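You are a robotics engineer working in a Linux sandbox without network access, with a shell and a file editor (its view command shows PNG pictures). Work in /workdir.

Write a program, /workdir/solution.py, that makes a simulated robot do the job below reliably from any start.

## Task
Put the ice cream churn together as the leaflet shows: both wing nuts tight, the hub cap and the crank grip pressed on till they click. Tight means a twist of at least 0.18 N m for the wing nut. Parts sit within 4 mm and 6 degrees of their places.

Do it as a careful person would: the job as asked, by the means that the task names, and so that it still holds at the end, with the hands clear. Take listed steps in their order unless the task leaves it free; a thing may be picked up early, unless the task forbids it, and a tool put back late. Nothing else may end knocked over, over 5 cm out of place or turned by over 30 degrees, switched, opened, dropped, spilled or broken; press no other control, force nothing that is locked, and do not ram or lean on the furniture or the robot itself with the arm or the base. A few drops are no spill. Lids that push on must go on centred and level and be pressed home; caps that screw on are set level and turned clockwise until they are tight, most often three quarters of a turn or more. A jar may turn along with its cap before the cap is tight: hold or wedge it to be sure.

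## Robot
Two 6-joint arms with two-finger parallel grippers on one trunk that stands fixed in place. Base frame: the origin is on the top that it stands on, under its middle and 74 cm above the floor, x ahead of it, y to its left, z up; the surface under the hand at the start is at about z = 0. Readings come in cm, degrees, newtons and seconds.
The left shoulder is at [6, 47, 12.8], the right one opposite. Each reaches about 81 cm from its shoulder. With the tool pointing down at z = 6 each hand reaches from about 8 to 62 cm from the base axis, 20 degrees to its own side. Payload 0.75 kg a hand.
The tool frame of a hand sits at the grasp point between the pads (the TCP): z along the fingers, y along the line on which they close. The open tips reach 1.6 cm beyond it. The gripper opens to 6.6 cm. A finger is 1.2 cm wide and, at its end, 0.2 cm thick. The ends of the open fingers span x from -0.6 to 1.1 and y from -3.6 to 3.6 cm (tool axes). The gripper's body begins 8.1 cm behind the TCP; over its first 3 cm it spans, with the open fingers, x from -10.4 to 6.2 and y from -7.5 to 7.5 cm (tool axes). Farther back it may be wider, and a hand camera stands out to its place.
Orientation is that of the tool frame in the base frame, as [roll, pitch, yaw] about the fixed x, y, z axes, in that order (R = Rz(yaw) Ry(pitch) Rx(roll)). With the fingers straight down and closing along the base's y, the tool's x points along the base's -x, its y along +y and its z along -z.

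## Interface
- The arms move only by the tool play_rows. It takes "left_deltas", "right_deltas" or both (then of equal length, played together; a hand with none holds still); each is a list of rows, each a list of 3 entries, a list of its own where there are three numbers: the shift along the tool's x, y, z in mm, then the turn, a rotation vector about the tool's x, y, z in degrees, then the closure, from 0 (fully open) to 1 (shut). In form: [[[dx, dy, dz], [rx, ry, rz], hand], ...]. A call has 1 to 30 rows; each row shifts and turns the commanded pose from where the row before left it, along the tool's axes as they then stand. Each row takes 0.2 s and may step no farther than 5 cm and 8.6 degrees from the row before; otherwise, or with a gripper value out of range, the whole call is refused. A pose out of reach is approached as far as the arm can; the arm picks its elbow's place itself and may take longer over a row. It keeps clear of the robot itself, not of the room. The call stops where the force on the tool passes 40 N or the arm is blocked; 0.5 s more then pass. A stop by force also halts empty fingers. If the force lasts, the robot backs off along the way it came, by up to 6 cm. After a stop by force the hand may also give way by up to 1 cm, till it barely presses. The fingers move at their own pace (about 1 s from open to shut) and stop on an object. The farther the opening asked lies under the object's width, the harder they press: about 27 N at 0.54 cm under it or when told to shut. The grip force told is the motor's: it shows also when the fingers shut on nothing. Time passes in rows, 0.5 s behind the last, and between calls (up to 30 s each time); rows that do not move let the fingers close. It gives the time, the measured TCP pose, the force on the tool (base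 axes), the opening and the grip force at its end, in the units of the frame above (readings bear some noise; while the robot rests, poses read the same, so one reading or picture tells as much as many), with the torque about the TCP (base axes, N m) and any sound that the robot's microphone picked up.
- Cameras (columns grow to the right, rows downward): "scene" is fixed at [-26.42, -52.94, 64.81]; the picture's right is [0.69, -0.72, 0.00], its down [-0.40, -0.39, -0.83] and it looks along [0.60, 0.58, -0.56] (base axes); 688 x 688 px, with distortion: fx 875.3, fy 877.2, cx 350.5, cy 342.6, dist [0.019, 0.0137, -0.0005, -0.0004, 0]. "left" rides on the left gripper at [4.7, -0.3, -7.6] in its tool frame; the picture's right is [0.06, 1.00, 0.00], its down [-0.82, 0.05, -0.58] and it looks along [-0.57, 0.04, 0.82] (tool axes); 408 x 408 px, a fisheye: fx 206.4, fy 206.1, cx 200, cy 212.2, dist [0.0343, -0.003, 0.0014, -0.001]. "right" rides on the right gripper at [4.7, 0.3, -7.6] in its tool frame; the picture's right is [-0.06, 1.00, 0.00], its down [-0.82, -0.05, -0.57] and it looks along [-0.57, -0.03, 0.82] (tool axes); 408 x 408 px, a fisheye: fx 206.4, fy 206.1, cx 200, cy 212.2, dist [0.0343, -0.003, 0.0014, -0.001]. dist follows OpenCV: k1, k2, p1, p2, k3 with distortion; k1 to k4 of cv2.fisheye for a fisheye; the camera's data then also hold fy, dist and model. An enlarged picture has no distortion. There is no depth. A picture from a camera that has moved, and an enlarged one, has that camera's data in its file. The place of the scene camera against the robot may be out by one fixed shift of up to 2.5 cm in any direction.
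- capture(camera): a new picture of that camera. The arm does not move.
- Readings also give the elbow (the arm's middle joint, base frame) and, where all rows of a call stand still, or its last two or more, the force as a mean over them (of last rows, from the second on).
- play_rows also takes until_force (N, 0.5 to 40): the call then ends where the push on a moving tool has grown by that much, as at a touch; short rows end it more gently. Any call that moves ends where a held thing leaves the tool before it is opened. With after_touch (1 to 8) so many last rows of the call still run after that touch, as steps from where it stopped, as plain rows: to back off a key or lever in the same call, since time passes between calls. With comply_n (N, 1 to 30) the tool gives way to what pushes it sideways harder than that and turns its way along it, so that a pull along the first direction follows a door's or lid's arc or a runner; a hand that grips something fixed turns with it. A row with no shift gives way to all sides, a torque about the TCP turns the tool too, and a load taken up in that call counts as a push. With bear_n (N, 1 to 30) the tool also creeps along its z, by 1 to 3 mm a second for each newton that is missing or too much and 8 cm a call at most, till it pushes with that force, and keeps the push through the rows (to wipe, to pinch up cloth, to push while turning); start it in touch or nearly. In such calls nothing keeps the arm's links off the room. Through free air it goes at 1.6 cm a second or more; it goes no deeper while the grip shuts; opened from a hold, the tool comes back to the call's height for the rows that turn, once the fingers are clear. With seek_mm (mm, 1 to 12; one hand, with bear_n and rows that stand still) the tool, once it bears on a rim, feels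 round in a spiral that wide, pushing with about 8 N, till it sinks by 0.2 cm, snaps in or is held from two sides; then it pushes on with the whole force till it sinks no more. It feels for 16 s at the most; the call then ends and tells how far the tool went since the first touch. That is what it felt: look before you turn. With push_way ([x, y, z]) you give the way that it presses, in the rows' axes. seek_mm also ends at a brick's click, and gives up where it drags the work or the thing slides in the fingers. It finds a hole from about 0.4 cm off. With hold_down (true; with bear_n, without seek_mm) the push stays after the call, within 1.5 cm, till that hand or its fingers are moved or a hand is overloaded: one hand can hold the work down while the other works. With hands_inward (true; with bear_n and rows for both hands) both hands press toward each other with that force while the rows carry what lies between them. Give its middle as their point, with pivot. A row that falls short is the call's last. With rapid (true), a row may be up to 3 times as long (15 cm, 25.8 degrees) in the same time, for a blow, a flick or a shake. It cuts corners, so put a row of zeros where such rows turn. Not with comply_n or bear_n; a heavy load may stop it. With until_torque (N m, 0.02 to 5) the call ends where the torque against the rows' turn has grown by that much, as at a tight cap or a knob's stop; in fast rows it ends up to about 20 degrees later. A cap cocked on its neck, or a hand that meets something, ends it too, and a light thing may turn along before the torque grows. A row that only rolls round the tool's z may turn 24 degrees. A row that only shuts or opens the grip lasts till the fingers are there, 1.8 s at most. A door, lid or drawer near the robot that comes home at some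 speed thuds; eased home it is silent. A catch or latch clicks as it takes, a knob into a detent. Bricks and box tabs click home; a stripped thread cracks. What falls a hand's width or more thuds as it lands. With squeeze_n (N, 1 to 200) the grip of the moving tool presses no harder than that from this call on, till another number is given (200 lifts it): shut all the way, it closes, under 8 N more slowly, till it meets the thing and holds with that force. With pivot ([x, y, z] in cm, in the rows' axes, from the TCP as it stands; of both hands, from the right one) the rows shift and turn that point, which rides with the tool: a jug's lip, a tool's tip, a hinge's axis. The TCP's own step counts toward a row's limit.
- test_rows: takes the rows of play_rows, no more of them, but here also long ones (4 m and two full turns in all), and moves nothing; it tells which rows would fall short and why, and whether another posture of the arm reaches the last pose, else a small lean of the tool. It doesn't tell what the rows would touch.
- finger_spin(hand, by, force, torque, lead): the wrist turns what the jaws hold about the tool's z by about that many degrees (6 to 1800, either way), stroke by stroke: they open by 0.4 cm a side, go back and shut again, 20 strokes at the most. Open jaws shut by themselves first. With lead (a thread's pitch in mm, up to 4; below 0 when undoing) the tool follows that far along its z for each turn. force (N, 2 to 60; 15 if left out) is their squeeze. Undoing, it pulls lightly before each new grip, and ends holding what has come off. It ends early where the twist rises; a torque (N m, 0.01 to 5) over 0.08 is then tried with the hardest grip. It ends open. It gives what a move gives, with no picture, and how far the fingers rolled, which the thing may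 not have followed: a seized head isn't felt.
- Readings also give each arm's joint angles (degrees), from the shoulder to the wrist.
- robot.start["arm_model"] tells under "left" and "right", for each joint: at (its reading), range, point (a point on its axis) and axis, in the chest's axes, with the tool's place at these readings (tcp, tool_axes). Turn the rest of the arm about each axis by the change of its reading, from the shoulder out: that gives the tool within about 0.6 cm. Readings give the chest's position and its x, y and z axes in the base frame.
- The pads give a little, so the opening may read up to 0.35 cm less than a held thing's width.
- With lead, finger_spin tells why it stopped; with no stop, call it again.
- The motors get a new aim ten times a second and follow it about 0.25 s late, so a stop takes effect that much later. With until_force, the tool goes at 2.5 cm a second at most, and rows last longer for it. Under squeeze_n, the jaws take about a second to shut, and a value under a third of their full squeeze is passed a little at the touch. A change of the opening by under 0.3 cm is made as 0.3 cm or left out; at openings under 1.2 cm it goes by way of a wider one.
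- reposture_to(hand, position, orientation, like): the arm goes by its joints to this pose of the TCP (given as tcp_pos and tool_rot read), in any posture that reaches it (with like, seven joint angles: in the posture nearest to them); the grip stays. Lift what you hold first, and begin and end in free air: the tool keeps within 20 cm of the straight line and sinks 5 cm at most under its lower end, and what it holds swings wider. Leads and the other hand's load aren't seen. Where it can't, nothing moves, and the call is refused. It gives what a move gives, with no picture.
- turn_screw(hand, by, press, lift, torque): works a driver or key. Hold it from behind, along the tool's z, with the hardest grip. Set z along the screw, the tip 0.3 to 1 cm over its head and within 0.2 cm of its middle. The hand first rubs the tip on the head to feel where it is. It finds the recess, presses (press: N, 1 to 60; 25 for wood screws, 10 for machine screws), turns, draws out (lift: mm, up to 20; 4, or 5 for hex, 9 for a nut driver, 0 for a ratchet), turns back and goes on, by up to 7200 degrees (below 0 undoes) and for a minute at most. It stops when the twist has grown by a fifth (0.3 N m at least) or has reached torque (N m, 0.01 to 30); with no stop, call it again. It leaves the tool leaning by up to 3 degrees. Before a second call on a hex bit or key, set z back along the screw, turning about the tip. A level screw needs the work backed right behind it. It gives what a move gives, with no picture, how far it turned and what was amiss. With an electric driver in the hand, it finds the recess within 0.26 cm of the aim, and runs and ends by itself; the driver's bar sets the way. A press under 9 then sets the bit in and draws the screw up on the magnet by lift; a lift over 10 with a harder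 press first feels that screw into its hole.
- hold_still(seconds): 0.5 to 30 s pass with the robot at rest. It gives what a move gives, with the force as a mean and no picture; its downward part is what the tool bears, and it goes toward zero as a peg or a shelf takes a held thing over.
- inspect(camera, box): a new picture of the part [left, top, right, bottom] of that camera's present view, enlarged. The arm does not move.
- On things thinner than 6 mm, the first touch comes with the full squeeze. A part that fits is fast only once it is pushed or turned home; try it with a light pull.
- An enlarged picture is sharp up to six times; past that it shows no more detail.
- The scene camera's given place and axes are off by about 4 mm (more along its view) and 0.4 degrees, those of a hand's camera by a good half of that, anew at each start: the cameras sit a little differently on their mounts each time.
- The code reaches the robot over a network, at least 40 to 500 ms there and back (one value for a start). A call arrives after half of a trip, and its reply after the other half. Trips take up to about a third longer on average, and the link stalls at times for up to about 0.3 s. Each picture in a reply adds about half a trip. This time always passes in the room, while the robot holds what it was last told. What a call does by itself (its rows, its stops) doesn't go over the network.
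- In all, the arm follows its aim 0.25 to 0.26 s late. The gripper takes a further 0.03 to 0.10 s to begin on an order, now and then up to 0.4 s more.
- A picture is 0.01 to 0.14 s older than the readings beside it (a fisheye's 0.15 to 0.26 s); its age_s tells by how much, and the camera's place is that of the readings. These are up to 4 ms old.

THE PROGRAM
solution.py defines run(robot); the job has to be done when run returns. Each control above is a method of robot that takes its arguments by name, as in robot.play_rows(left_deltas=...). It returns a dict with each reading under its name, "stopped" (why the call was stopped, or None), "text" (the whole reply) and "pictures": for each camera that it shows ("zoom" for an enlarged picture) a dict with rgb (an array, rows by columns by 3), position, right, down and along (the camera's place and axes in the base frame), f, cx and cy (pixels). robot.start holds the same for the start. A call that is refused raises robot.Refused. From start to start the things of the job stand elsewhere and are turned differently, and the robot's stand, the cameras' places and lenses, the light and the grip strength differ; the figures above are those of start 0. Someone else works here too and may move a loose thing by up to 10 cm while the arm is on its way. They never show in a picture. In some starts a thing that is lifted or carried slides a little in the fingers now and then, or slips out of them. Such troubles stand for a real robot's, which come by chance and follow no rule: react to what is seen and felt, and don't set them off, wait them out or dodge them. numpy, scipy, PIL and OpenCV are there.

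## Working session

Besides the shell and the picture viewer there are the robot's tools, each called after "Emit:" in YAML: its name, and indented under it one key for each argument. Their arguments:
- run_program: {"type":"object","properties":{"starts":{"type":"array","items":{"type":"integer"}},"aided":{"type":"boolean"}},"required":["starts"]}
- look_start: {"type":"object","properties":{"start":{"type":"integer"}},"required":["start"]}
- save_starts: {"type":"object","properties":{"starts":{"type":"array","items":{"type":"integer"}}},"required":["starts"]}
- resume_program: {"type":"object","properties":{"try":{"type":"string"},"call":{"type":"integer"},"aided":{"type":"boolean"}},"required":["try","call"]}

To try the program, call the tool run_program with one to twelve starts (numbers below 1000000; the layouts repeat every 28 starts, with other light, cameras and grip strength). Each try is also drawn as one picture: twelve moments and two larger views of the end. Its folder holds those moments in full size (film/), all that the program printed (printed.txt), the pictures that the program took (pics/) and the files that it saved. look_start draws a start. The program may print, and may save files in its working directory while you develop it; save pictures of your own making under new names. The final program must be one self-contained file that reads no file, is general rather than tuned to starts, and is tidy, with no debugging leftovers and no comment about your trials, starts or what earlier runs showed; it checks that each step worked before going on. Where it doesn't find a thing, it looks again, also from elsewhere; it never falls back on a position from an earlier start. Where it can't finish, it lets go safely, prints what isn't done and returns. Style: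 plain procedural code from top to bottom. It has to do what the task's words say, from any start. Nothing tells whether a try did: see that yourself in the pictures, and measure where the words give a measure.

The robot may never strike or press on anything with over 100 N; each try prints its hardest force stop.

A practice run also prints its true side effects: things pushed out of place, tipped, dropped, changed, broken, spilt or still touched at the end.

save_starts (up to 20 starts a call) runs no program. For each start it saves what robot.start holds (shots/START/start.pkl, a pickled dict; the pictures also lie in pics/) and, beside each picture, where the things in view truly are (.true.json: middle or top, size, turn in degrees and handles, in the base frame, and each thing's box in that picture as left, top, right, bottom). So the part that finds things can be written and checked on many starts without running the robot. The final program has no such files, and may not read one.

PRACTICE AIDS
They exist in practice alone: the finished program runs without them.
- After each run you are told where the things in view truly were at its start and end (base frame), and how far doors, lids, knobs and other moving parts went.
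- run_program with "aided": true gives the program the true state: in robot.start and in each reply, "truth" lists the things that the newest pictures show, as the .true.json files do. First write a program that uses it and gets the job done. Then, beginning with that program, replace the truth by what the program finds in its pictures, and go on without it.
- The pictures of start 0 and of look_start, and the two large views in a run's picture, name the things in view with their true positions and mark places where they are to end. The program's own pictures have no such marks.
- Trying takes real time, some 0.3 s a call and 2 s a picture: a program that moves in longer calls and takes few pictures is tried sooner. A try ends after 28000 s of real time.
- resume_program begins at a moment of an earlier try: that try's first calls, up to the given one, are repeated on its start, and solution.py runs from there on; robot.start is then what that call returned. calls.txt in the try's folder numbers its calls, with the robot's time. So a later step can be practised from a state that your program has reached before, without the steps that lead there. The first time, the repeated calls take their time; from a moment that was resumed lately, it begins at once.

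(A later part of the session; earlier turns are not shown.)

Emit:
run_program:
  starts: [3,9,12,16]
  aided: true

```text
start 3: the program ran to its end; ended at 552 s after 437 calls; force stops 0; side effects: none; picture: runs/035_start3/film.png
truly, at the start (base frame, cm): churn tub middle [29.8, 0.8, 8.8], turned -81.0 degrees; freezer can middle [17.0, 34.8, 5.8], turned -71.0 degrees; dasher middle [46.3, 37.1, 9.0], turned 122.0 degrees; can lid middle [12.1, 0.9, 1.2], turned 59.0 degrees; churn bridge middle [10.2, -17.4, 0.6], turned -118.0 degrees; brass bush middle [13.2, 22.2, 1.1], turned 5.0 degrees; churn crank middle [24.3, -42.9, 1.4], turned 44.0 degrees; wing nut middle [27.9, -23.9, 0.8], turned -52.0 degrees; wing nut middle [10.5, -34.2, 0.8], turned -123.0 degrees; hub cap middle [34.2, -20.1, 0.9], turned -47.0 degrees; crank grip middle [22.6, -16.6, 1.2], turned -27.0 degrees; pump collar middle [32.8, -54.0, 1.7], turned -90.0 degrees; square pump jar middle [34.8, -63.0, 5.3], turned -84.0 degrees; ice cream churn leaflet middle [56.7, 2.1, 13.3], turned -89.0 degrees; dasher block middle [36.8, 24.5, 1.2], turned -90.0 degrees; dosing cup middle [23.3, -61.0, 2.6], turned -90.0 degrees
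truly, at the end (base frame, cm): churn tub middle [29.8, 0.8, 8.8], turned -81.0 degrees; freezer can middle [17.0, 34.8, 5.8], turned -71.0 degrees; dasher middle [46.3, 37.1, 9.0], turned 122.0 degrees; can lid middle [12.1, 0.9, 1.2], turned 59.0 degrees; churn bridge middle [10.2, -17.4, 0.6], turned -118.0 degrees; brass bush middle [13.2, 22.2, 1.1], turned 5.0 degrees; churn crank middle [24.3, -42.9, 1.4], turned 44.0 degrees; wing nut middle [44.0, -28.0, 1.0], turned -90.0 degrees; wing nut middle [10.5, -34.2, 0.8], turned -123.0 degrees; hub cap middle [34.2, -20.1, 0.9], turned -47.0 degrees; crank grip middle [22.6, -16.6, 1.2], turned -27.0 degrees; pump collar middle [32.8, -54.0, 1.7], turned -90.0 degrees; ice cream churn leaflet middle [56.7, 2.1, 13.3], turned -89.0 degrees; square pump jar middle [34.8, -63.0, 5.3], turned -84.0 degrees; dosing cup middle [23.3, -61.0, 2.6], turned -90.0 degrees
cycle 0 right tilt 70 roll 0 lean 90 askew 3 [ 0.4  -0.01  1.03] open 3.47 25
cycle 1 right tilt 10 roll -0 lean 0 askew 0 [ 0.26 -0.    1.19] open 3.47 None
cycle 1 setback the first nut cannot be set down as it is held roll -0
cycle 2 right tilt 10 roll -0 lean 0 askew 1 [ 0.32 -0.    1.09] open 3.47 None
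cycle 2 setback the first nut cannot be set down as it is held roll -0
cycle 3 right tilt 10 roll -0 lean 0 askew 0 [ 0.36 -0.    1.21] open 3.47 None
cycle 3 setback the first nut cannot be set down as it is held roll -0
cycle 4 right tilt 10 roll -0 lean 0 askew 0 [ 0.32 -0.    1.16] open 3.47 None
cycle 4 setback the first nut cannot be set down as it is held roll -0
cycle 5 right tilt 10 roll -0 lean 0 askew 1 [0.34 0.   1.31] open 3.47 None
cycle 5 setback the first nut cannot be set down as it is held roll -0
cycle 6 right tilt 10 roll -0 lean 0 askew 0 [0.26 0.   1.04] open 3.47 None
cycle 6 setback the first nut cannot be set down as it is held roll -0
cycle 7 right tilt 10 roll -0 lean 0 askew 0 [0.28 0.01 1.25] open 3.47 None
cycle 7 setback the first nut cannot be set down as it is held roll -0
cycle 8 right tilt 10 roll -0 lean 0 askew 1 [0.25 0.   1.24] open 3.47 None
cycle 8 setback the first nut cannot be set down as it is held roll -0
cycle 9 right tilt 10 roll -0 lean 0 askew 1 [0.32 0.   1.1 ] open 3.47 None
cycle 9 setback the first nut cannot be set down as it is held roll -0

start 9: the program ran to its end; ended at 591 s after 460 calls; force stops 0; side effects: none; picture: runs/035_start9/film.png
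truly, at the start (base frame, cm): churn tub middle [16.5, 2.6, 8.8], turned 97.0 degrees; freezer can middle [33.3, 6.9, 5.8], turned 8.0 degrees; dasher middle [29.1, 14.8, 9.0], turned 10.0 degrees; can lid middle [16.6, 25.6, 1.2], turned 65.0 degrees; churn bridge middle [43.7, -24.7, 0.6], turned 107.0 degrees; brass bush middle [14.4, 17.0, 1.1], turned -81.0 degrees; churn crank middle [14.2, -33.9, 1.4], turned 145.0 degrees; wing nut middle [28.0, 22.4, 0.8], turned -69.0 degrees; wing nut middle [26.2, -14.2, 0.8], turned 0.0 degrees; hub cap middle [6.6, -13.1, 0.9], turned 166.0 degrees; crank grip middle [34.2, -2.6, 1.2], turned -20.0 degrees; pump collar middle [32.8, -49.0, 1.7], turned -90.0 degrees; ice cream churn leaflet middle [56.3, 9.3, 13.3], turned -90.0 degrees; dasher block middle [36.8, 29.5, 1.2], turned -90.0 degrees; square pump jar middle [34.8, -58.0, 5.3], turned -84.0 degrees; dosing cup middle [23.3, -56.0, 2.6], turned -90.0 degrees
truly, at the end (base frame, cm): churn tub middle [16.5, 2.6, 8.8], turned 97.0 degrees; freezer can middle [33.3, 6.9, 5.8], turned 8.0 degrees; dasher middle [29.1, 14.8, 9.0], turned 10.0 degrees; can lid middle [16.6, 25.6, 1.2], turned 65.0 degrees; churn bridge middle [43.7, -24.7, 0.6], turned 107.0 degrees; brass bush middle [14.4, 17.0, 1.1], turned -81.0 degrees; churn crank middle [14.2, -33.9, 1.4], turned 145.0 degrees; wing nut middle [28.0, 22.4, 0.8], turned -69.0 degrees; wing nut middle [28.0, -13.9, 1.0], turned 135.0 degrees; hub cap middle [6.6, -13.1, 0.9], turned 166.0 degrees; crank grip middle [34.2, -2.6, 1.2], turned -20.0 degrees; pump collar middle [32.8, -49.0, 1.7], turned -90.0 degrees; ice cream churn leaflet middle [56.3, 9.3, 13.3], turned -90.0 degrees; dosing cup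 middle [23.3, -56.0, 2.6], turned -90.0 degrees; square pump jar middle [34.8, -58.0, 5.3], turned -84.0 degrees; dasher block middle [36.8, 29.5, 1.2], turned -90.0 degrees
cycle 0 right tilt -45 roll 1 lean 90 askew 1 [0.29 0.01 1.21] open 3.52 None
cycle 1 right tilt 80 roll 18 lean 90 askew 5 [ 0.4  -0.    1.64] open 3.48 25
cycle 2 right tilt 10 roll -0 lean 0 askew 1 [ 0.35 -0.01  1.11] open 3.52 None
cycle 2 setback the first nut cannot be set down as it is held roll -0
cycle 3 right tilt 10 roll 0 lean 0 askew 0 [ 0.24 -0.01  1.19] open 3.52 None
cycle 3 setback the first nut cannot be set down as it is held roll 0
cycle 4 right tilt 10 roll 0 lean 0 askew 0 [ 0.3  -0.01  1.2 ] open 3.52 None
cycle 4 setback the first nut cannot be set down as it is held roll 0
cycle 5 right tilt 10 roll 0 lean 0 askew 0 [ 0.21 -0.01  1.19] open 3.52 None
cycle 5 setback the first nut cannot be set down as it is held roll 0
cycle 6 right tilt 10 roll 0 lean 0 askew 1 [ 0.2  -0.01  1.18] open 3.52 None
cycle 6 setback the first nut cannot be set down as it is held roll 0
cycle 7 right tilt 10 roll 0 lean 0 askew 0 [ 0.31 -0.01  1.21] open 3.52 None
cycle 7 setback the first nut cannot be set down as it is held roll 0
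cycle 8 right tilt 10 roll 0 lean 0 askew 1 [ 0.31 -0.    1.06] open 3.52 None
cycle 8 setback the first nut cannot be set down as it is held roll 0
cycle 9 right tilt 10 roll 0 lean 0 askew 0 [ 0.23 -0.    1.26] open 3.52 None
cycle 9 setback the first nut cannot be set down as it is held roll 0

start 12: the program ran to its end; ended at 283 s after 187 calls; force stops 0; side effects: none; picture: runs/035_start12/film.png
truly, at the start (base frame, cm): churn tub middle [18.1, -0.9, 8.8], turned -16.0 degrees; freezer can middle [44.1, 10.3, 5.8], turned -179.0 degrees; dasher middle [14.7, 28.7, 9.0], turned -5.0 degrees; can lid middle [31.4, 21.1, 1.2], turned -120.0 degrees; churn bridge middle [35.1, -25.4, 0.6], turned -106.0 degrees; brass bush middle [34.3, 12.6, 1.1], turned 160.0 degrees; churn crank middle [25.5, -25.8, 1.4], turned -52.0 degrees; wing nut middle [14.0, -25.0, 0.8], turned 114.0 degrees; wing nut middle [16.9, -39.9, 0.8], turned 20.0 degrees; hub cap middle [41.1, -9.8, 0.9], turned 173.0 degrees; crank grip middle [43.3, -4.8, 1.2], turned -147.0 degrees; dasher block middle [41.8, 24.5, 1.2], turned -90.0 degrees; pump collar middle [37.8, -54.0, 1.7], turned -90.0 degrees; dosing cup middle [28.3, -61.0, 2.6], turned -90.0 degrees; square pump jar middle [39.8, -63.0, 5.3], turned -84.0 degrees
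truly, at the end (base frame, cm): churn tub middle [18.1, -0.9, 8.8], turned -16.0 degrees; freezer can middle [44.1, 10.3, 5.8], turned -179.0 degrees; can lid middle [31.4, 21.1, 1.2], turned -120.0 degrees; churn bridge middle [35.1, -25.4, 0.6], turned -106.0 degrees; brass bush middle [34.3, 12.6, 1.1], turned 160.0 degrees; churn crank middle [25.5, -25.8, 1.4], turned -52.0 degrees; wing nut middle [13.7, -11.8, 0.7], turned 154.0 degrees; hub cap middle [41.1, -9.8, 0.9], turned 173.0 degrees; crank grip middle [43.3, -4.8, 1.2], turned -147.0 degrees
         ~~~~~~~~~~~^^^^^^^^^^^^^^^^^^^^^^^^^
  File "solution.py", line 1520, in choose_pose
    raise Setback('the %s cannot be set down as it is held' % name)
<run_path>.Setback: the first nut cannot be set down as it is held

During handling of the above exception, another exception occurred:

Traceback (most recent call last):
  File "solution.py", line 2103, in run
    main(robot)
    ~~~~^^^^^^^
  File "solution.py", line 2125, in main
    print('cycle',k,'setback',e,'roll %.0f'%roll); empty_hands(robot)
                                                   ~~~~~~~~~~~^^^^^^^
  File "solution.py", line 1908, in empty_hands
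    set_down(robot, hand, name, np.vstack([T @ equal_frames(name) for T in table_poses(name, rests)]))
    ~~~~~~~~^^^^^^^^^^^^^^^^^^^^^^^^^^^^^^^^^^^^^^^^^^^^^^^^^^^^^^^^^^^^^^^^^^^^^^^^^^^^^^^^^^^^^^^^^^
  File "solution.py", line 1551, in set_down
    travel(robot, hand, joints_for(hand, tool(LIFT))[0])
    ~~~~~~^^^^^^^^^^^^^^^^^^^^^^^^^^^^^^^^^^^^^^^^^^^^^^
  File "solution.py", line 1144, in travel
    follow(robot, hand, way)
    ~~~~~~^^^^^^^^^^^^^^^^^^
  File "solution.py", line 1081, in follow
    return send(robot, hand, commands + commands[-1:] * 2)
  File "solution.py", line 1073, in send
    reply = play(robot, hand, rows[first:first + 30])
  File "solution.py", line 1059, in play
    raise Setback(reply['stopped'])
<run_path>.Setback: stopped in row 16 (right hand): the held thing left the tool; the commanded pose is now the measured one

start 16: the program ran to its end; ended at 476 s after 436 calls; force stops 0; side effects: none; picture: runs/035_start16/film.png
truly, at the start (base frame, cm): churn tub middle [24.5, 6.7, 8.8], turned -1.0 degrees; freezer can middle [29.6, 20.7, 5.8], turned 97.0 degrees; dasher middle [38.3, 10.1, 9.0], turned -74.0 degrees; can lid middle [25.6, 31.8, 1.2], turned 107.0 degrees; churn bridge middle [44.0, -30.6, 0.6], turned -49.0 degrees; brass bush middle [45.3, 8.5, 1.1], turned 12.0 degrees; churn crank middle [32.8, -10.6, 1.4], turned -35.0 degrees; wing nut middle [24.8, -14.9, 0.8], turned -124.0 degrees; wing nut middle [49.5, 3.4, 0.8], turned 70.0 degrees; hub cap middle [19.4, -34.2, 0.9], turned -36.0 degrees; crank grip middle [46.2, -15.0, 1.2], turned 13.0 degrees; dasher block middle [41.8, 29.5, 1.2], turned -90.0 degrees; ice cream churn leaflet middle [62.7, 5.0, 13.3], turned -90.0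 degrees; pump collar middle [37.8, -49.0, 1.7], turned -90.0 degrees; dosing cup middle [28.3, -56.0, 2.6], turned -90.0 degrees
truly, at the end (base frame, cm): churn tub middle [24.5, 6.7, 8.8], turned -1.0 degrees; freezer can middle [29.6, 20.7, 5.8], turned 97.0 degrees; dasher middle [38.3, 10.1, 9.0], turned -74.0 degrees; can lid middle [25.6, 31.8, 1.2], turned 107.0 degrees; churn bridge middle [44.0, -30.6, 0.6], turned -49.0 degrees; brass bush middle [45.3, 8.5, 1.1], turned 12.0 degrees; churn crank middle [32.8, -10.6, 1.4], turned -35.0 degrees; wing nut middle [14.4, -9.4, 1.0], turned -180.0 degrees; wing nut middle [49.5, 3.4, 0.8], turned 70.0 degrees; hub cap middle [19.4, -34.2, 0.9], turned -36.0 degrees; crank grip middle [46.2, -15.0, 1.2], turned 13.0 degrees; pump stand middle [32.3, -75.0, 1.5], turned -90.0 degrees; dosing cup middle [28.3, -56.0, 2.6], turned -90.0 degrees; square pump jar middle [39.8, -58.0, 5.3], turned -84.0 degrees; pump barrel middle [39.8, -89.0, 6.1], turned -90.0 degrees
cycle 0 right tilt -45 roll -2 lean 90 askew 1 [0.33 0.01 1.17] open 3.50 None
cycle 1 right tilt 80 roll -18 lean 90 askew 7 [ 0.31 -0.01  1.52] open 3.46 25
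cycle 2 left tilt 10 roll -0 lean 0 askew 0 [0.32 0.02 1.18] open 3.50 None
cycle 2 setback the first nut cannot be set down as it is held roll -0
cycle 3 left tilt 10 roll -0 lean 0 askew 0 [0.08 0.01 0.95] open 3.50 None
cycle 3 setback the first nut cannot be set down as it is held roll -0
cycle 4 left tilt 10 roll -0 lean 0 askew 0 [0.14 0.01 1.2 ] open 3.50 None
cycle 4 setback the first nut cannot be set down as it is held roll -0
cycle 5 left tilt 10 roll -0 lean 0 askew 0 [0.13 0.01 1.24] open 3.50 None
cycle 5 setback the first nut cannot be set down as it is held roll -0
cycle 6 left tilt 10 roll -0 lean 0 askew 0 [0.12 0.01 1.05] open 3.50 None
cycle 6 setback the first nut cannot be set down as it is held roll -0
cycle 7 left tilt 10 roll -0 lean 0 askew 0 [0.12 0.01 1.28] open 3.50 None
cycle 7 setback the first nut cannot be set down as it is held roll -0
cycle 8 left tilt 10 roll -0 lean 0 askew 0 [0.22 0.01 1.4 ] open 3.50 None
cycle 8 setback the first nut cannot be set down as it is held roll -0
cycle 9 left tilt 10 roll -0 lean 0 askew 0 [0.08 0.01 0.97] open 3.50 None
cycle 9 setback the first nut cannot be set down as it is held roll -0
```

```bash
cd /workdir; ls; wc -l parts/*; tail -60 runs/035_start12/log.txt | cut -c1-260
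```

```text
build.py
cal.py
cal2.py
dev
dims.json
dims.py
dims2.py
fing.py
mont.py
parts
parts_bak_029
parts_bak_032
pics
runs
shots
solution.py
src
start0
      0 parts/__pycache__
    166 parts/a_geometry.py
    192 parts/b_models.py
    190 parts/c_edges.py
    208 parts/d_belief.py
    263 parts/e_planning.py
    206 parts/f_motion.py
    226 parts/g_search.py
    420 parts/h_skills.py
    125 parts/i_job.py
   1996 total
cycle 1 right tilt 80 roll 17 lean 90 askew 5 [0.4  0.01 1.56] open 3.46 25
[152]   pic 69 right camera f206 tub 0.60 first nut 0.76
[152]   pic 70 right camera f508 first nut 0.76
[152]   pic 71 scene f4177 tub 0.70 first nut 0.75
[154]    sink 0.00 [-0.15 -0.08  0.04] 5.12
[155]    sink -0.25 [-0.14 -0.07  0.28] 7.94
[161]   pic 72 right camera f206 tub 0.64 crank 0.82 first nut 0.68
[161]   pic 73 right camera f702 first nut 0.72
[161]   pic 74 scene f4185 tub 0.70 crank 0.80 first nut 0.71
[167]   pic 75 right camera f206 tub 0.66 bridge 0.80 crank 0.80 first nut 0.58
[167]   pic 76 right camera f746 first nut 0.56
[167]   pic 77 scene f4180 tub 0.71 crank 0.76 first nut 0.59
[171]   pic 78 right camera f206 tub 0.65 bridge 0.80 first nut 0.54
[171]   pic 79 right camera f623 first nut 0.55
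[181]   pic 80 right camera f206 first nut 0.63
[181]   pic 81 right camera f497 first nut 0.62
[181]   pic 82 scene f4177 
cycle 2 right tilt 10 roll -0 lean 0 askew 1 [0.35 0.   1.16] open 3.49 None
cycle 2 setback the first nut cannot be set down as it is held roll -0
[186]   pic 83 right camera f206 first nut 0.68
[186]   pic 84 right camera f523 first nut 0.71
[186]   pic 85 scene f4177 
[187] play_rows stopped: stopped in row 16 (right hand): the held thing left the tool; the commanded pose is now the measured one ['heard: thud', 'stopped in row 16 (right hand): the held thing left the tool; the commanded pose is now the measured one'] {}
Traceback (most recent call last):
  File "solution.py", line 2123, in main
    set_down(robot,hand,name,stops)
    ~~~~~~~~^^^^^^^^^^^^^^^^^^^^^^^
  File "solution.py", line 1550, in set_down
    goal = poses[choose_pose(hand, name, poses, LIFT)]
                 ~~~~~~~~~~~^^^^^^^^^^^^^^^^^^^^^^^^^
  File "solution.py", line 1520, in choose_pose
    raise Setback('the %s cannot be set down as it is held' % name)
<run_path>.Setback: the first nut cannot be set down as it is held

During handling of the above exception, another exception occurred:

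Traceback (most recent call last):
  File "solution.py", line 2103, in run
    main(robot)
    ~~~~^^^^^^^
  File "solution.py", line 2125, in main
    print('cycle',k,'setback',e,'roll %.0f'%roll); empty_hands(robot)
                                                   ~~~~~~~~~~~^^^^^^^
  File "solution.py", line 1908, in empty_hands
    set_down(robot, hand, name, np.vstack([T @ equal_frames(name) for T in table_poses(name, rests)]))
    ~~~~~~~~^^^^^^^^^^^^^^^^^^^^^^^^^^^^^^^^^^^^^^^^^^^^^^^^^^^^^^^^^^^^^^^^^^^^^^^^^^^^^^^^^^^^^^^^^^
  File "solution.py", line 1551, in set_down
    travel(robot, hand, joints_for(hand, tool(LIFT))[0])
    ~~~~~~^^^^^^^^^^^^^^^^^^^^^^^^^^^^^^^^^^^^^^^^^^^^^^
  File "solution.py", line 1144, in travel
    follow(robot, hand, way)
    ~~~~~~^^^^^^^^^^^^^^^^^^
  File "solution.py", line 1081, in follow
    return send(robot, hand, commands + commands[-1:] * 2)
  File "solution.py", line 1073, in send
    reply = play(robot, hand, rows[first:first + 30])
  File "solution.py", line 1059, in play
    raise Setback(reply['stopped'])
<run_path>.Setback: stopped in row 16 (right hand): the held thing left the tool; the commanded pose is now the measured one
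[187] == checkpoint end sim 283 s, real 242 swc: parts/__pycache__: Is a directory
```

```bash
cd /workdir; cat parts/h_skills.py
```

```text
# ---------------------------------------------------------------- taking and setting down

def middle_of(name):
    return apply(place_of(name), MESHES[kind(name)]['middle'])


def landmarks(name=None):
    """Things besides the named one that help to place the cameras."""
    return [other for other in ('tub', 'block', 'bridge', 'crank')
            if other in frames and other != name and frames[other]['parent'] not in HANDS]


def take(robot, name, hand, same, grasp, anyhow=False):
    """Grips a part, lifts it and measures how it sits in the fingers."""
    def tool(back):
        T = levelled(name) @ grasp
        lowest = height_of(carried(T, finger_points(width)))
        to_table = lowest < 0.08 or (kind(name) == 'nut' and lean(place_of(name)) > 45 and lowest < 1)
        return T @ shift(0, 0, to_table * (lowest - 0.08) / -T[2, 2] - back)

    relabel(name, same)
    width, height = HOLDS[kind(name)][:2]
    park(robot, other_hand(hand))
    set_opening(robot, hand, opening_for(name, 2.2))
    travel(robot, hand, joints_for(hand, tool(BACK_OFF))[0])
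    for back in (BACK_OFF, 2.5):
        settle(robot, hand, tool(back), 0.4)
        if look(robot, hand, [name, *landmarks(name)], apply(place_of(name), (0, 0, height)), 3.5, back > 3)[name] < 0.5:
            forget(name)
            middle = apply(last_places[name], MESHES[kind(name)]['middle'])
            if kind(name) not in LARGE:
                recognise(shoot(robot, hand, middle, 5), [name], middle * (1, 1, 0) + (0, 0, 0.5))
            raise Setback('the %s is not as it was' % name)
        set_opening(robot, hand, opening_for(name, 1.3))
    settle(robot, hand, tool(0.6), 0.12)
    if wing_down(name):
        sink(robot, hand, lambda height: shift(0, 0, height) @ tool(0), 0.4)
        go_straight(robot, hand, place_of(hand))
    else:
        settle(robot, hand, tool(0), 0.12, tries=2)
    if norm(miss(hand, tool(0))) > 0.6:
        loosen(name, (0.5, 0.5, 0.5), 5)
        raise Setback('the hand does not get to the %s' % name)
    set_opening(robot, hand, 0)
    if not (0.5 if anyhow else width - 0.6) < arms[hand]['opening'] < width + 0.3:
        forget(name)
        raise Setback('the fingers missed the %s' % name)
    attach(name, hand)
    anchor = apply(frames[name]['pose'], (0, 0, height))
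    assume(name, hand, shift(0, -anchor[1], 0) @ frames[name]['pose'], (0.2, 0.04, 0.2), (2, 4, 3), inv(frames[name]['pose']) @ shift(anchor))
    if anyhow:
        loosen(name, 0.3, (3, 3, 20), grip_point(name))
    elif kind(name) == 'nut':
        loosen(name, 0, (0, 0, 10))
    _, _, seat, entry, _, _ = SEATS[kind(name)]
    lowest = height_of(carried(place_of(name), skin(name)))
    retreat(robot, hand, (0, 0, LIFT if lowest < 1.5 else max(seat + entry + 2 - lowest, 1)))
    look(robot, hand, [name], apply(place_of(name), (0, 0, height)), 3.5)


def choose_pose(hand, name, poses, rise):
    """Which of these poses suits the part best as it is now held?"""
    tools = poses @ inv(frames[name]['pose'])
    costs = pose_costs(hand, tools, rise, opening_for(name, 1.0), obstacles([name]))
    costs = costs + np.abs(joints_for(hand, tools)[0] - arms[hand]['joints'])[:, 5] / 400
    if not np.isfinite(costs.min()):
        raise Setback('the %s cannot be set down as it is held' % name)
    return costs.argmin()


def let_go(robot, hand, name, parent):
    go_straight(robot, hand, place_of(hand))
    attach(name, parent)
    loosen(name, 0.15, 2)
    set_opening(robot, hand, opening_for(name, 1.2))
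    retreat(robot, hand, -BACK_OFF * place_of(hand)[:3, 2])


def sink(robot, hand, tool, height):
    """Lowers the hand along tool(height) in short steps until something stops it. Gives the height reached."""
    pushes = []
    while height > -0.5:
        height = max(height - 0.6, -0.05) if height > 0.1 else height - 0.25
        pushes.append(go_straight(robot, hand, tool(height), 0.3)[hand + '_mean force'][2])
        lag = miss(hand, tool(height))[2]
        say('   sink %.2f' % height, miss(hand, tool(height)), pushes[-1])
        if lag > (0.3 if height > 0 else 0.15) or (height < 0 and pushes[-1] > pushes[0] + 9):
            break
    return height + lag


def set_down(robot, hand, name, poses):
    """Sets a held part on the table in one of these poses."""
    def tool(height):
        return shift(0, 0, height) @ goal @ inv(frames[name]['pose'])

    goal = poses[choose_pose(hand, name, poses, LIFT)]
    travel(robot, hand, joints_for(hand, tool(LIFT))[0])
    settle(robot, hand, tool(1.5), 0.3)
    look(robot, hand, [name, *landmarks(name)], middle_of(name), 3.5)
    settle(robot, hand, tool(0.6), 0.2)
    sink(robot, hand, tool, 0.6)
    let_go(robot, hand, name, None)
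    assume_resting(name, settled(name, place_of(name)), 0.4, 10)
    look(robot, hand, [name, *landmarks(name)], middle_of(name), 3.5)


# ---------------------------------------------------------------- putting parts on the tub

# For each kind: what it is first centred on and what at last, the height of its seat in the tub's frame,
# the height above that at which it enters, how true it must be there, and how high it may stay when let go.
SEATS = {'can': ('tub', 'tub', 1.8, 8.0, 0.3, 0.3), 'dasher': ('can', 'can', 2.18, 11.2, 0.12, 0.3),
         'lid': ('dasher', 'can', 12.74, 7.4, 0.12, 0.3), 'bridge': ('tub', 'tub', 15.62, 4.5, 0.2, 0.3),
         'bush': ('dasher', 'bridge', 15.8, 4.35, 0.12, 0.6), 'nut': ('tub', 'tub', 17.35, 0.2, 0.06, 0.33),
         'crank': ('dasher', 'dasher', 17.8, 2.35, 0.08, 0.45), 'cap': ('dasher', 'dasher', 19.3, 0.85, 0.08, 0.45),
         'grip': ('crank', 'crank', 18.5, 2.05, 0.08, 1.5)}


def fitted():
    return [name for name in PARTS if name in frames and frames[name]['parent'] == 'tub']


def seats_for(name, centre):
    """The poses in the tub's frame that a part may take, centred on another part."""
    sort, height = kind(name), SEATS[kind(name)][2]
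    if sort == 'nut':
        taken = [frames[other]['pose'][0, 3] for other in fitted() if kind(other) == 'nut' and other != name]
        return np.vstack([shift(x, 0, height) @ equal_frames('bush') for x in (STUD_X, -STUD_X) if all(x * t < 0 for t in taken)])
    T = inv(place_of('tub')) @ place_of(centre)
    if sort == 'grip':
        return T @ shift(CRANK_THROW, 0, 0.7) @ equal_frames(name)
    x, y, _ = apply(T, (0, 0, {'can': 11.5, 'dasher': 17.5}.get(centre, 0)))
    return shift(x, y, height) @ (rz(np.array([0, 180])) if sort == 'crank' else equal_frames(name))


def off_seat(name):
    """A part's pose as seen from the nearest of its seats."""
    offs = inv(seats_for(name, SEATS[kind(name)][1])) @ inv(place_of('tub')) @ place_of(name)
    return min(offs, key=lambda T: norm(T[:3, 3]) + norm(turn_of(T)) / 100)


def watch_tub(robot):
    """Measures the tub with the scene camera, allowing for a push. If it has been moved far, finds it anew."""
    loosen('tub', (0.25, 0.25, 0), (0, 0, 2))
    picture = shoot(robot, 'scene', middle_of('tub'), 13)
    plain = study(picture, ['tub']).get('tub')
    if plain is None:
        return
    pushed = measure(picture, 'tub', max(plain, MATCH) + 0.04, ('tub', (1.3, 1.3, 0), (0, 0, 9))) or 0
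    if pushed > plain + 0.04: say('  tub pushed', plain, pushed)
    if plain < MATCH and pushed < MATCH + 0.04:
        picture = shoot(robot, 'scene', middle_of('tub'), 24)
        score, T = best_guess(picture, 'tub', [middle_of('tub')], 11)
        say('  tub anew', score)
        if score > MATCH + 0.05:
            T = max(T @ equal_frames('tub'), key=lambda U: U[:3, 0] @ place_of('tub')[:3, 0])
            assume_resting('tub', settled('tub', T), 1.5, 5)
            measure(picture, 'tub')


def look_at_churn(robot, hand, name, height=0.0):
    """Measures a part together with the tub and the parts that show on it. Gives how well the part matched."""
    watch_tub(robot)
    for other in fitted():
        loose = other in ('dasher', 'crank', 'bridge')
        loosen(other, (0.03, 0.03, 0.02), (0.1, 0.1, 2) if loose else 0.1)
    shown = [other for other in fitted() if other not in ('can', 'lid') or 'bridge' not in fitted()]
    return look(robot, hand, sorted({name, *landmarks(), *shown}), apply(place_of(name), (0, 0, height)), 3.5)[name]


def shows(robot, hand, name):
    """Is a part on the churn to be seen about where it is believed to be?"""
    height = MESHES[kind(name)]['points'][:, 2].max() - 0.8
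    if look_at_churn(robot, hand, name, height) >= MATCH:
        return True
    loosen(name, (0.25, 0.25, 0.7), 6)
    find_turn(shoot(robot, hand, middle_of(name), 3.5), name)
    return look_at_churn(robot, hand, name, height) >= MATCH


def seated(name):
    off = off_seat(name)
    say('  seated?', name, off[:3, 3], 'lean %.1f' % lean(off), 'turn %.1f' % heading(off[:3, 0]))
    return norm(off[:2, 3]) < 0.6 and off[2, 3] < SEATS[kind(name)][5] + 0.2 and lean(off) < 12


def confirm(robot, hand, name):
    """Makes sure that a part is on its seat."""
    if not shows(robot, hand, name):
        forget(name)
        raise Setback('the %s is not to be seen on its seat' % name)
    if not seated(name):
        attach(name, None)
        raise Setback('the %s is not on its seat' % name)


def line_up(robot, hand, tool, height, within, points):
    """Comes down to just above a height in small steps, anew until the points on the tool arrive true."""
    for last in (False, False, True):
        for above in (0.9, 0.6, 0.35):
            step_to(robot, hand, tool(height + above), 0.5)
        say('   lined', miss(hand, tool(height + 0.35), points))
        if last or norm(miss(hand, tool(height + 0.35), points)[:2]) < within:
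            return
        step_to(robot, hand, tool(height + 1.3), 0.5)


def feel_round(robot, hand, tool, height, radius, swing):
    """Rubs a part that has caught on an edge round in a spiral, out and back, with a light push."""
    t = np.linspace(0, 1, 28)
    r = radius * np.minimum((t / 0.75) ** 0.7, (1 - t) / 0.25)
    way = [tool(height - 0.05, shift(x, y, 0) @ rz(a)) for x, y, a in zip(r * np.cos(22 * t), r * np.sin(22 * t), swing * np.sin(9.4 * t))]
    follow(robot, hand, [joints_for(hand, T)[0] for T in way], (0, 0, -4))
    say('   felt round', height, '->', height + miss(hand, tool(height))[2])
    return height + miss(hand, tool(height))[2]


def push_down(robot, hand, forces):
    """Pushes straight down, harder and harder, until it clicks. Gives whether it did."""
    T, aim, arms[hand]['clicked'] = place_of(hand), np.zeros(3), False
    for force in forces:
        aim = np.r_[np.clip(aim - 0.8 * miss(hand, T), -0.5, 0.5)[:2], min(miss(hand, T)[2], 0) - 0.05]
        r = go_straight(robot, hand, shift(aim) @ T, force=(0, 0, -force))
        say('   press', force, miss(hand, T), r[hand + '_mean force'])
        if arms[hand]['clicked']:
            break
    return arms[hand]['clicked']


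def put_on(robot, hand, name):
    """Carries a held part to the tub, lowers it to its seat and lets go."""
    def tool(height, nudge=np.eye(4)):
        entry, seat = seats_for(name, guide)[k], seats_for(name, base)[k]
        T = between(seat, entry, [np.clip((height - 1.1) / 0.6, 0, 1)])[0] @ shift(0, 0, height) @ nudge
        return place_of('tub') @ T @ inv(frames[name]['pose'])

    guide, base, _, height, within, highest = SEATS[kind(name)]
    watch_tub(robot)
    k = choose_pose(hand, name, place_of('tub') @ seats_for(name, base), height + 2)
    if name == 'bridge':
        # From right above, the bridge hides the tub from the hand's camera.
        beside = tool(height + 2) @ shift(0, np.array([8, -8]), 0)
        travel(robot, hand, joints_for(hand, beside[reach_room(hand, beside).argmax()])[0])
        look_at_churn(robot, hand, name)
    travel(robot, hand, joints_for(hand, tool(height + 2))[0])
    for _ in range(5):
        for _ in range(2):
            settle(robot, hand, tool(height + 1.2), 0.2, tries=3)
            look_at_churn(robot, hand, name)
            if norm(miss(hand, tool(height + 1.2))) < 0.3:
                break
        holes = [(STUD_X, 0, 0), (-STUD_X, 0, 0)] if name == 'bridge' else [(0, 0, 0)]
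        line_up(robot, hand, tool, height, within, apply(frames[name]['pose'], holes))
        height, within = sink(robot, hand, tool, height + 0.35), 0.08
        if kind(name) == 'nut':
            look_at_churn(robot, hand, name)
            say('  nut held', off_seat(name)[:3, 3]); against_truth([name], 'tub')
            if norm(off_seat(name)[:2, 3]) < 0.17 and off_seat(name)[2, 3] < highest:
                break
            height = SEATS['nut'][3]
            step_to(robot, hand, shift(0, 0, 1.2) @ place_of(hand), 0.5)
            continue
        while height > highest:
            caught, height = height, feel_round(robot, hand, tool, height, 0.22, {'crank': 8, 'bridge': 1}.get(name, 0))
            if height > caught - 0.2:
                break
            height = sink(robot, hand, tool, height)
        say('  stopped at', height); against_truth([name], 'tub')
        if height < highest:
            break
    else:
        raise Setback('the %s does not go in' % name)
    if name == 'bush':
        push_down(robot, hand, (6, 11, 15, 19))
    if name == 'crank':
        # A swing to either side, as wide as the square's play, lines the dasher up as well.
        follow(robot, hand, [joints_for(hand, tool(height + 0.05, rz(angle)))[0] for angle in (3, 5, 5, 5, 0, -5, -5, -5, -2, 0)])
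    let_go(robot, hand, name, 'tub')
    if name == 'crank':
        loosen(name, 0, (0, 4, 0))
    confirm(robot, hand, name)


# ---------------------------------------------------------------- working with the fingertips

TIP_X = 0.4


def tip_at(point, stance, roll, back=0.0, x=TIP_X):
    """The tool's pose with its fingertips at a point; a stance is the bearing and the tilt of the tool."""
    return shift(point) @ pointing(*stance) @ rz(roll) @ shift(-x, 0, -1.6 - back)


def choose_stance(name, point, sweeps, opening):
    """The hand, the stance and the first roll of the sweep that leave the most room."""
    options = [(hand, (heading(point - SHOULDER[hand]) + off, tilt), rolls) for hand in HANDS
               for tilt in (0, 6, 12, 18, 24) for off in range(-90, 91, 45) for rolls in sweeps]
    boxes, costs = obstacles([name]), []
    for hand, stance, rolls in options:
        ways = np.stack([tip_at(point, stance, rolls, back) for back in (0, 3)], 1)
        costs.append(awkwardness(hand, ways, opening, boxes).max() + (stance[1] / 12) ** 2 + norm(point - SHOULDER[hand]) / 40)
    if not np.isfinite(min(costs)):
        raise Setback('no hand gets at the %s' % name)
    hand, stance, rolls = options[np.argmin(costs)]
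    return hand, stance, rolls[0]


def press_home(robot, name):
    """Presses a part from above with the shut fingers until it clicks."""
    def tool(height):
        return tip_at(apply(place_of(name), (0, 0, top)) + (0, 0, height), stance, roll)

    top = MESHES[name]['points'][:, 2].max()
    hand, stance, roll = choose_stance(name, apply(place_of(name), (0, 0, top)), np.array([[-90], [90]]), 0)
    say('stance', hand, stance, roll)
    park(robot, other_hand(hand))
    travel(robot, hand, joints_for(hand, tool(3))[0])
    settle(robot, hand, tool(1.5), 0.2, tries=3)
    look_at_churn(robot, hand, name, top)
    set_opening(robot, hand, 0.2)
    settle(robot, hand, tool(0.6), 0.1)
    say('touch at', sink(robot, hand, tool, 0.6))
    clicked = push_down(robot, hand, (7, 11, 15, 19, 23, 26, 29, 32))
    step_to(robot, hand, shift(0, 0, 0.8) @ place_of(hand), 0.3)
    retreat(robot, hand, (0, 0, 1.7))
    set_opening(robot, hand, 4.8)
    loosen(name, (0.1, 0.1, 0.5), 3)
    loosen('crank', 0.1, (1, 3, 5))
    look_at_churn(robot, hand, name, top)
    say('pressed', clicked, off_seat(name)[:3, 3], frames[name]['pose'][:3, 3]); against_truth([name, 'crank', 'bush', 'dasher'], 'tub')
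    if not clicked:
        raise Setback('the %s has not clicked' % name)


def trim_crank(robot):
    """Leads the crank by its grip until it lies along the bridge."""
    def tool(back):
        return tip_at(apply(place_of('grip'), (0, 0, 2.2)), stance, roll, back)

    for _ in range(3):
        say('trim', heading(off_seat('crank')[:3, 0]))
        if abs(heading(off_seat('crank')[:3, 0])) < 2.5:
            return
        hand, stance, roll = choose_stance('grip', middle_of('grip'), np.arange(-90, 91, 15)[:, None], 4.2)
        park(robot, other_hand(hand))
        set_opening(robot, hand, 4.2)
        travel(robot, hand, joints_for(hand, tool(5))[0])
        settle(robot, hand, tool(3), 0.2, tries=3)
        look_at_churn(robot, hand, 'grip', 2.5)
        settle(robot, hand, tool(0), 0.1)
        swing = place_of('crank') @ rz(-heading(off_seat('crank')[:3, 0])) @ inv(place_of('crank'))
        set_opening(robot, hand, 2.3)
        settle(robot, hand, swing @ tool(0), 0.05, tries=3)
        for name in ('crank', 'grip'):
            relabel(name, inv(place_of(name)) @ swing @ place_of(name))
        loosen('grip', (0.2, 0.2, 0.05), 1)
        set_opening(robot, hand, 4.2)
        retreat(robot, hand, -3 * place_of(hand)[:3, 2])
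        look_at_churn(robot, hand, 'crank')
        against_truth(['crank', 'dasher', 'tub'])
    if abs(heading(off_seat('crank')[:3, 0])) > 5:
        raise Setback('the crank does not stay along the bridge')


# The half-open fingers straddle a nut's hub and drive its wings like a fork.
FORK_OPENING, CLEAR_OPENING, FORK_PLAY, STROKE = 2.15, 5.3, 43, 230
NUT_SEAT, PITCH, TIGHT = 16.8, 0.1, 0.32


def screw_down(robot, name):
    """Turns a nut that sits on its stud until it is tight: in swift strokes of the last joint while it runs free,
    then in short steps with both fingers bearing evenly on the wings."""
    def fork(roll, back=0.0, x=TIP_X):
        return tip_at(apply(place_of(name), (0, 0, 0.6 + stance[1] / 50)), stance, roll, back, x)

    def roll_of(frame):
        return heading((inv(fork(0)) @ place_of(frame))[:3, 0])

    def across():
        return first - 15 + (roll_of(name) - first + 15) % 180

    sweeps = np.array([[-145], [-115], [-85]]) + np.linspace(0, STROKE + 10, 9)
    hand, stance, first = choose_stance(name, apply(place_of(name), (0, 0, 0.9)), sweeps, CLEAR_OPENING)
    say('stance', hand, stance, first)
    park(robot, other_hand(hand))
    set_opening(robot, hand, CLEAR_OPENING)
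    travel(robot, hand, joints_for(hand, fork(across(), 3))[0])
    settle(robot, hand, fork(across(), 1.3), 0.2, tries=3)
    confirm(robot, hand, name)
    free = True
    for stroke in range(28):
        free = free and frames[name]['pose'][2, 3] > NUT_SEAT + 0.15
        begin, torque, x = across(), 0.0, 0 if free else TIP_X
        roll_by(robot, hand, begin - roll_of(hand), 22)
        settle(robot, hand, fork(begin, 0, x), 0.15, [(x, 0, 1.6)], tries=3)
        say('    fork', miss(hand, fork(begin, 0, x), [(x, 0, 1.6)]), 'free', free, 'begin %.0f' % begin)
        set_opening(robot, hand, FORK_OPENING)
        stopped = not free or roll_by(robot, hand, first + STROKE - begin, 20 if stroke else 9, until_torque=0.15)['stopped']
        while stopped and torque < TIGHT and roll_of(hand) < first + STROKE + (15 if torque > 0.1 else -5):
            step = max(np.clip((TIGHT - torque) / 0.016, 3, 18), begin + FORK_PLAY - 10 - roll_of(hand))
            reply = go_straight(robot, hand, fork(roll_of(hand) + step), 2.5)
            torque = -np.dot(reply[hand + '_torque'], place_of(hand)[:3, 2])
            if torque > 0.08: say('    more', roll_of(hand), torque)
        turned = max(roll_of(hand) - begin - FORK_PLAY, 0)
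        relabel(name, shift(0, 0, -turned * PITCH / 360) @ rz(-turned))
        loosen(name, (0.01, 0.01, 0.02), (0.2, 0.2, 8))
        set_opening(robot, hand, CLEAR_OPENING)
        watch_tub(robot)
        picture = shoot(robot, hand, middle_of(name), 3.5)
        study(picture, ['bridge'])
        was = place_of(name)
        find_turn(picture, name)
        if (study(picture, [name]).get(name) or 0) < MATCH:
            confirm(robot, hand, name)
        say('  nut z %.2f' % frames[name]['pose'][2, 3], 'coasted %.0f' % wrap(heading((inv(was) @ place_of(name))[:3, 0]), 180)); against_truth([name], 'tub')
        if torque >= TIGHT and frames[name]['pose'][2, 3] < NUT_SEAT + 0.25:
            return retreat(robot, hand, -4 * place_of(hand)[:3, 2])
    raise Setback('the %s does not get tight' % name)
```

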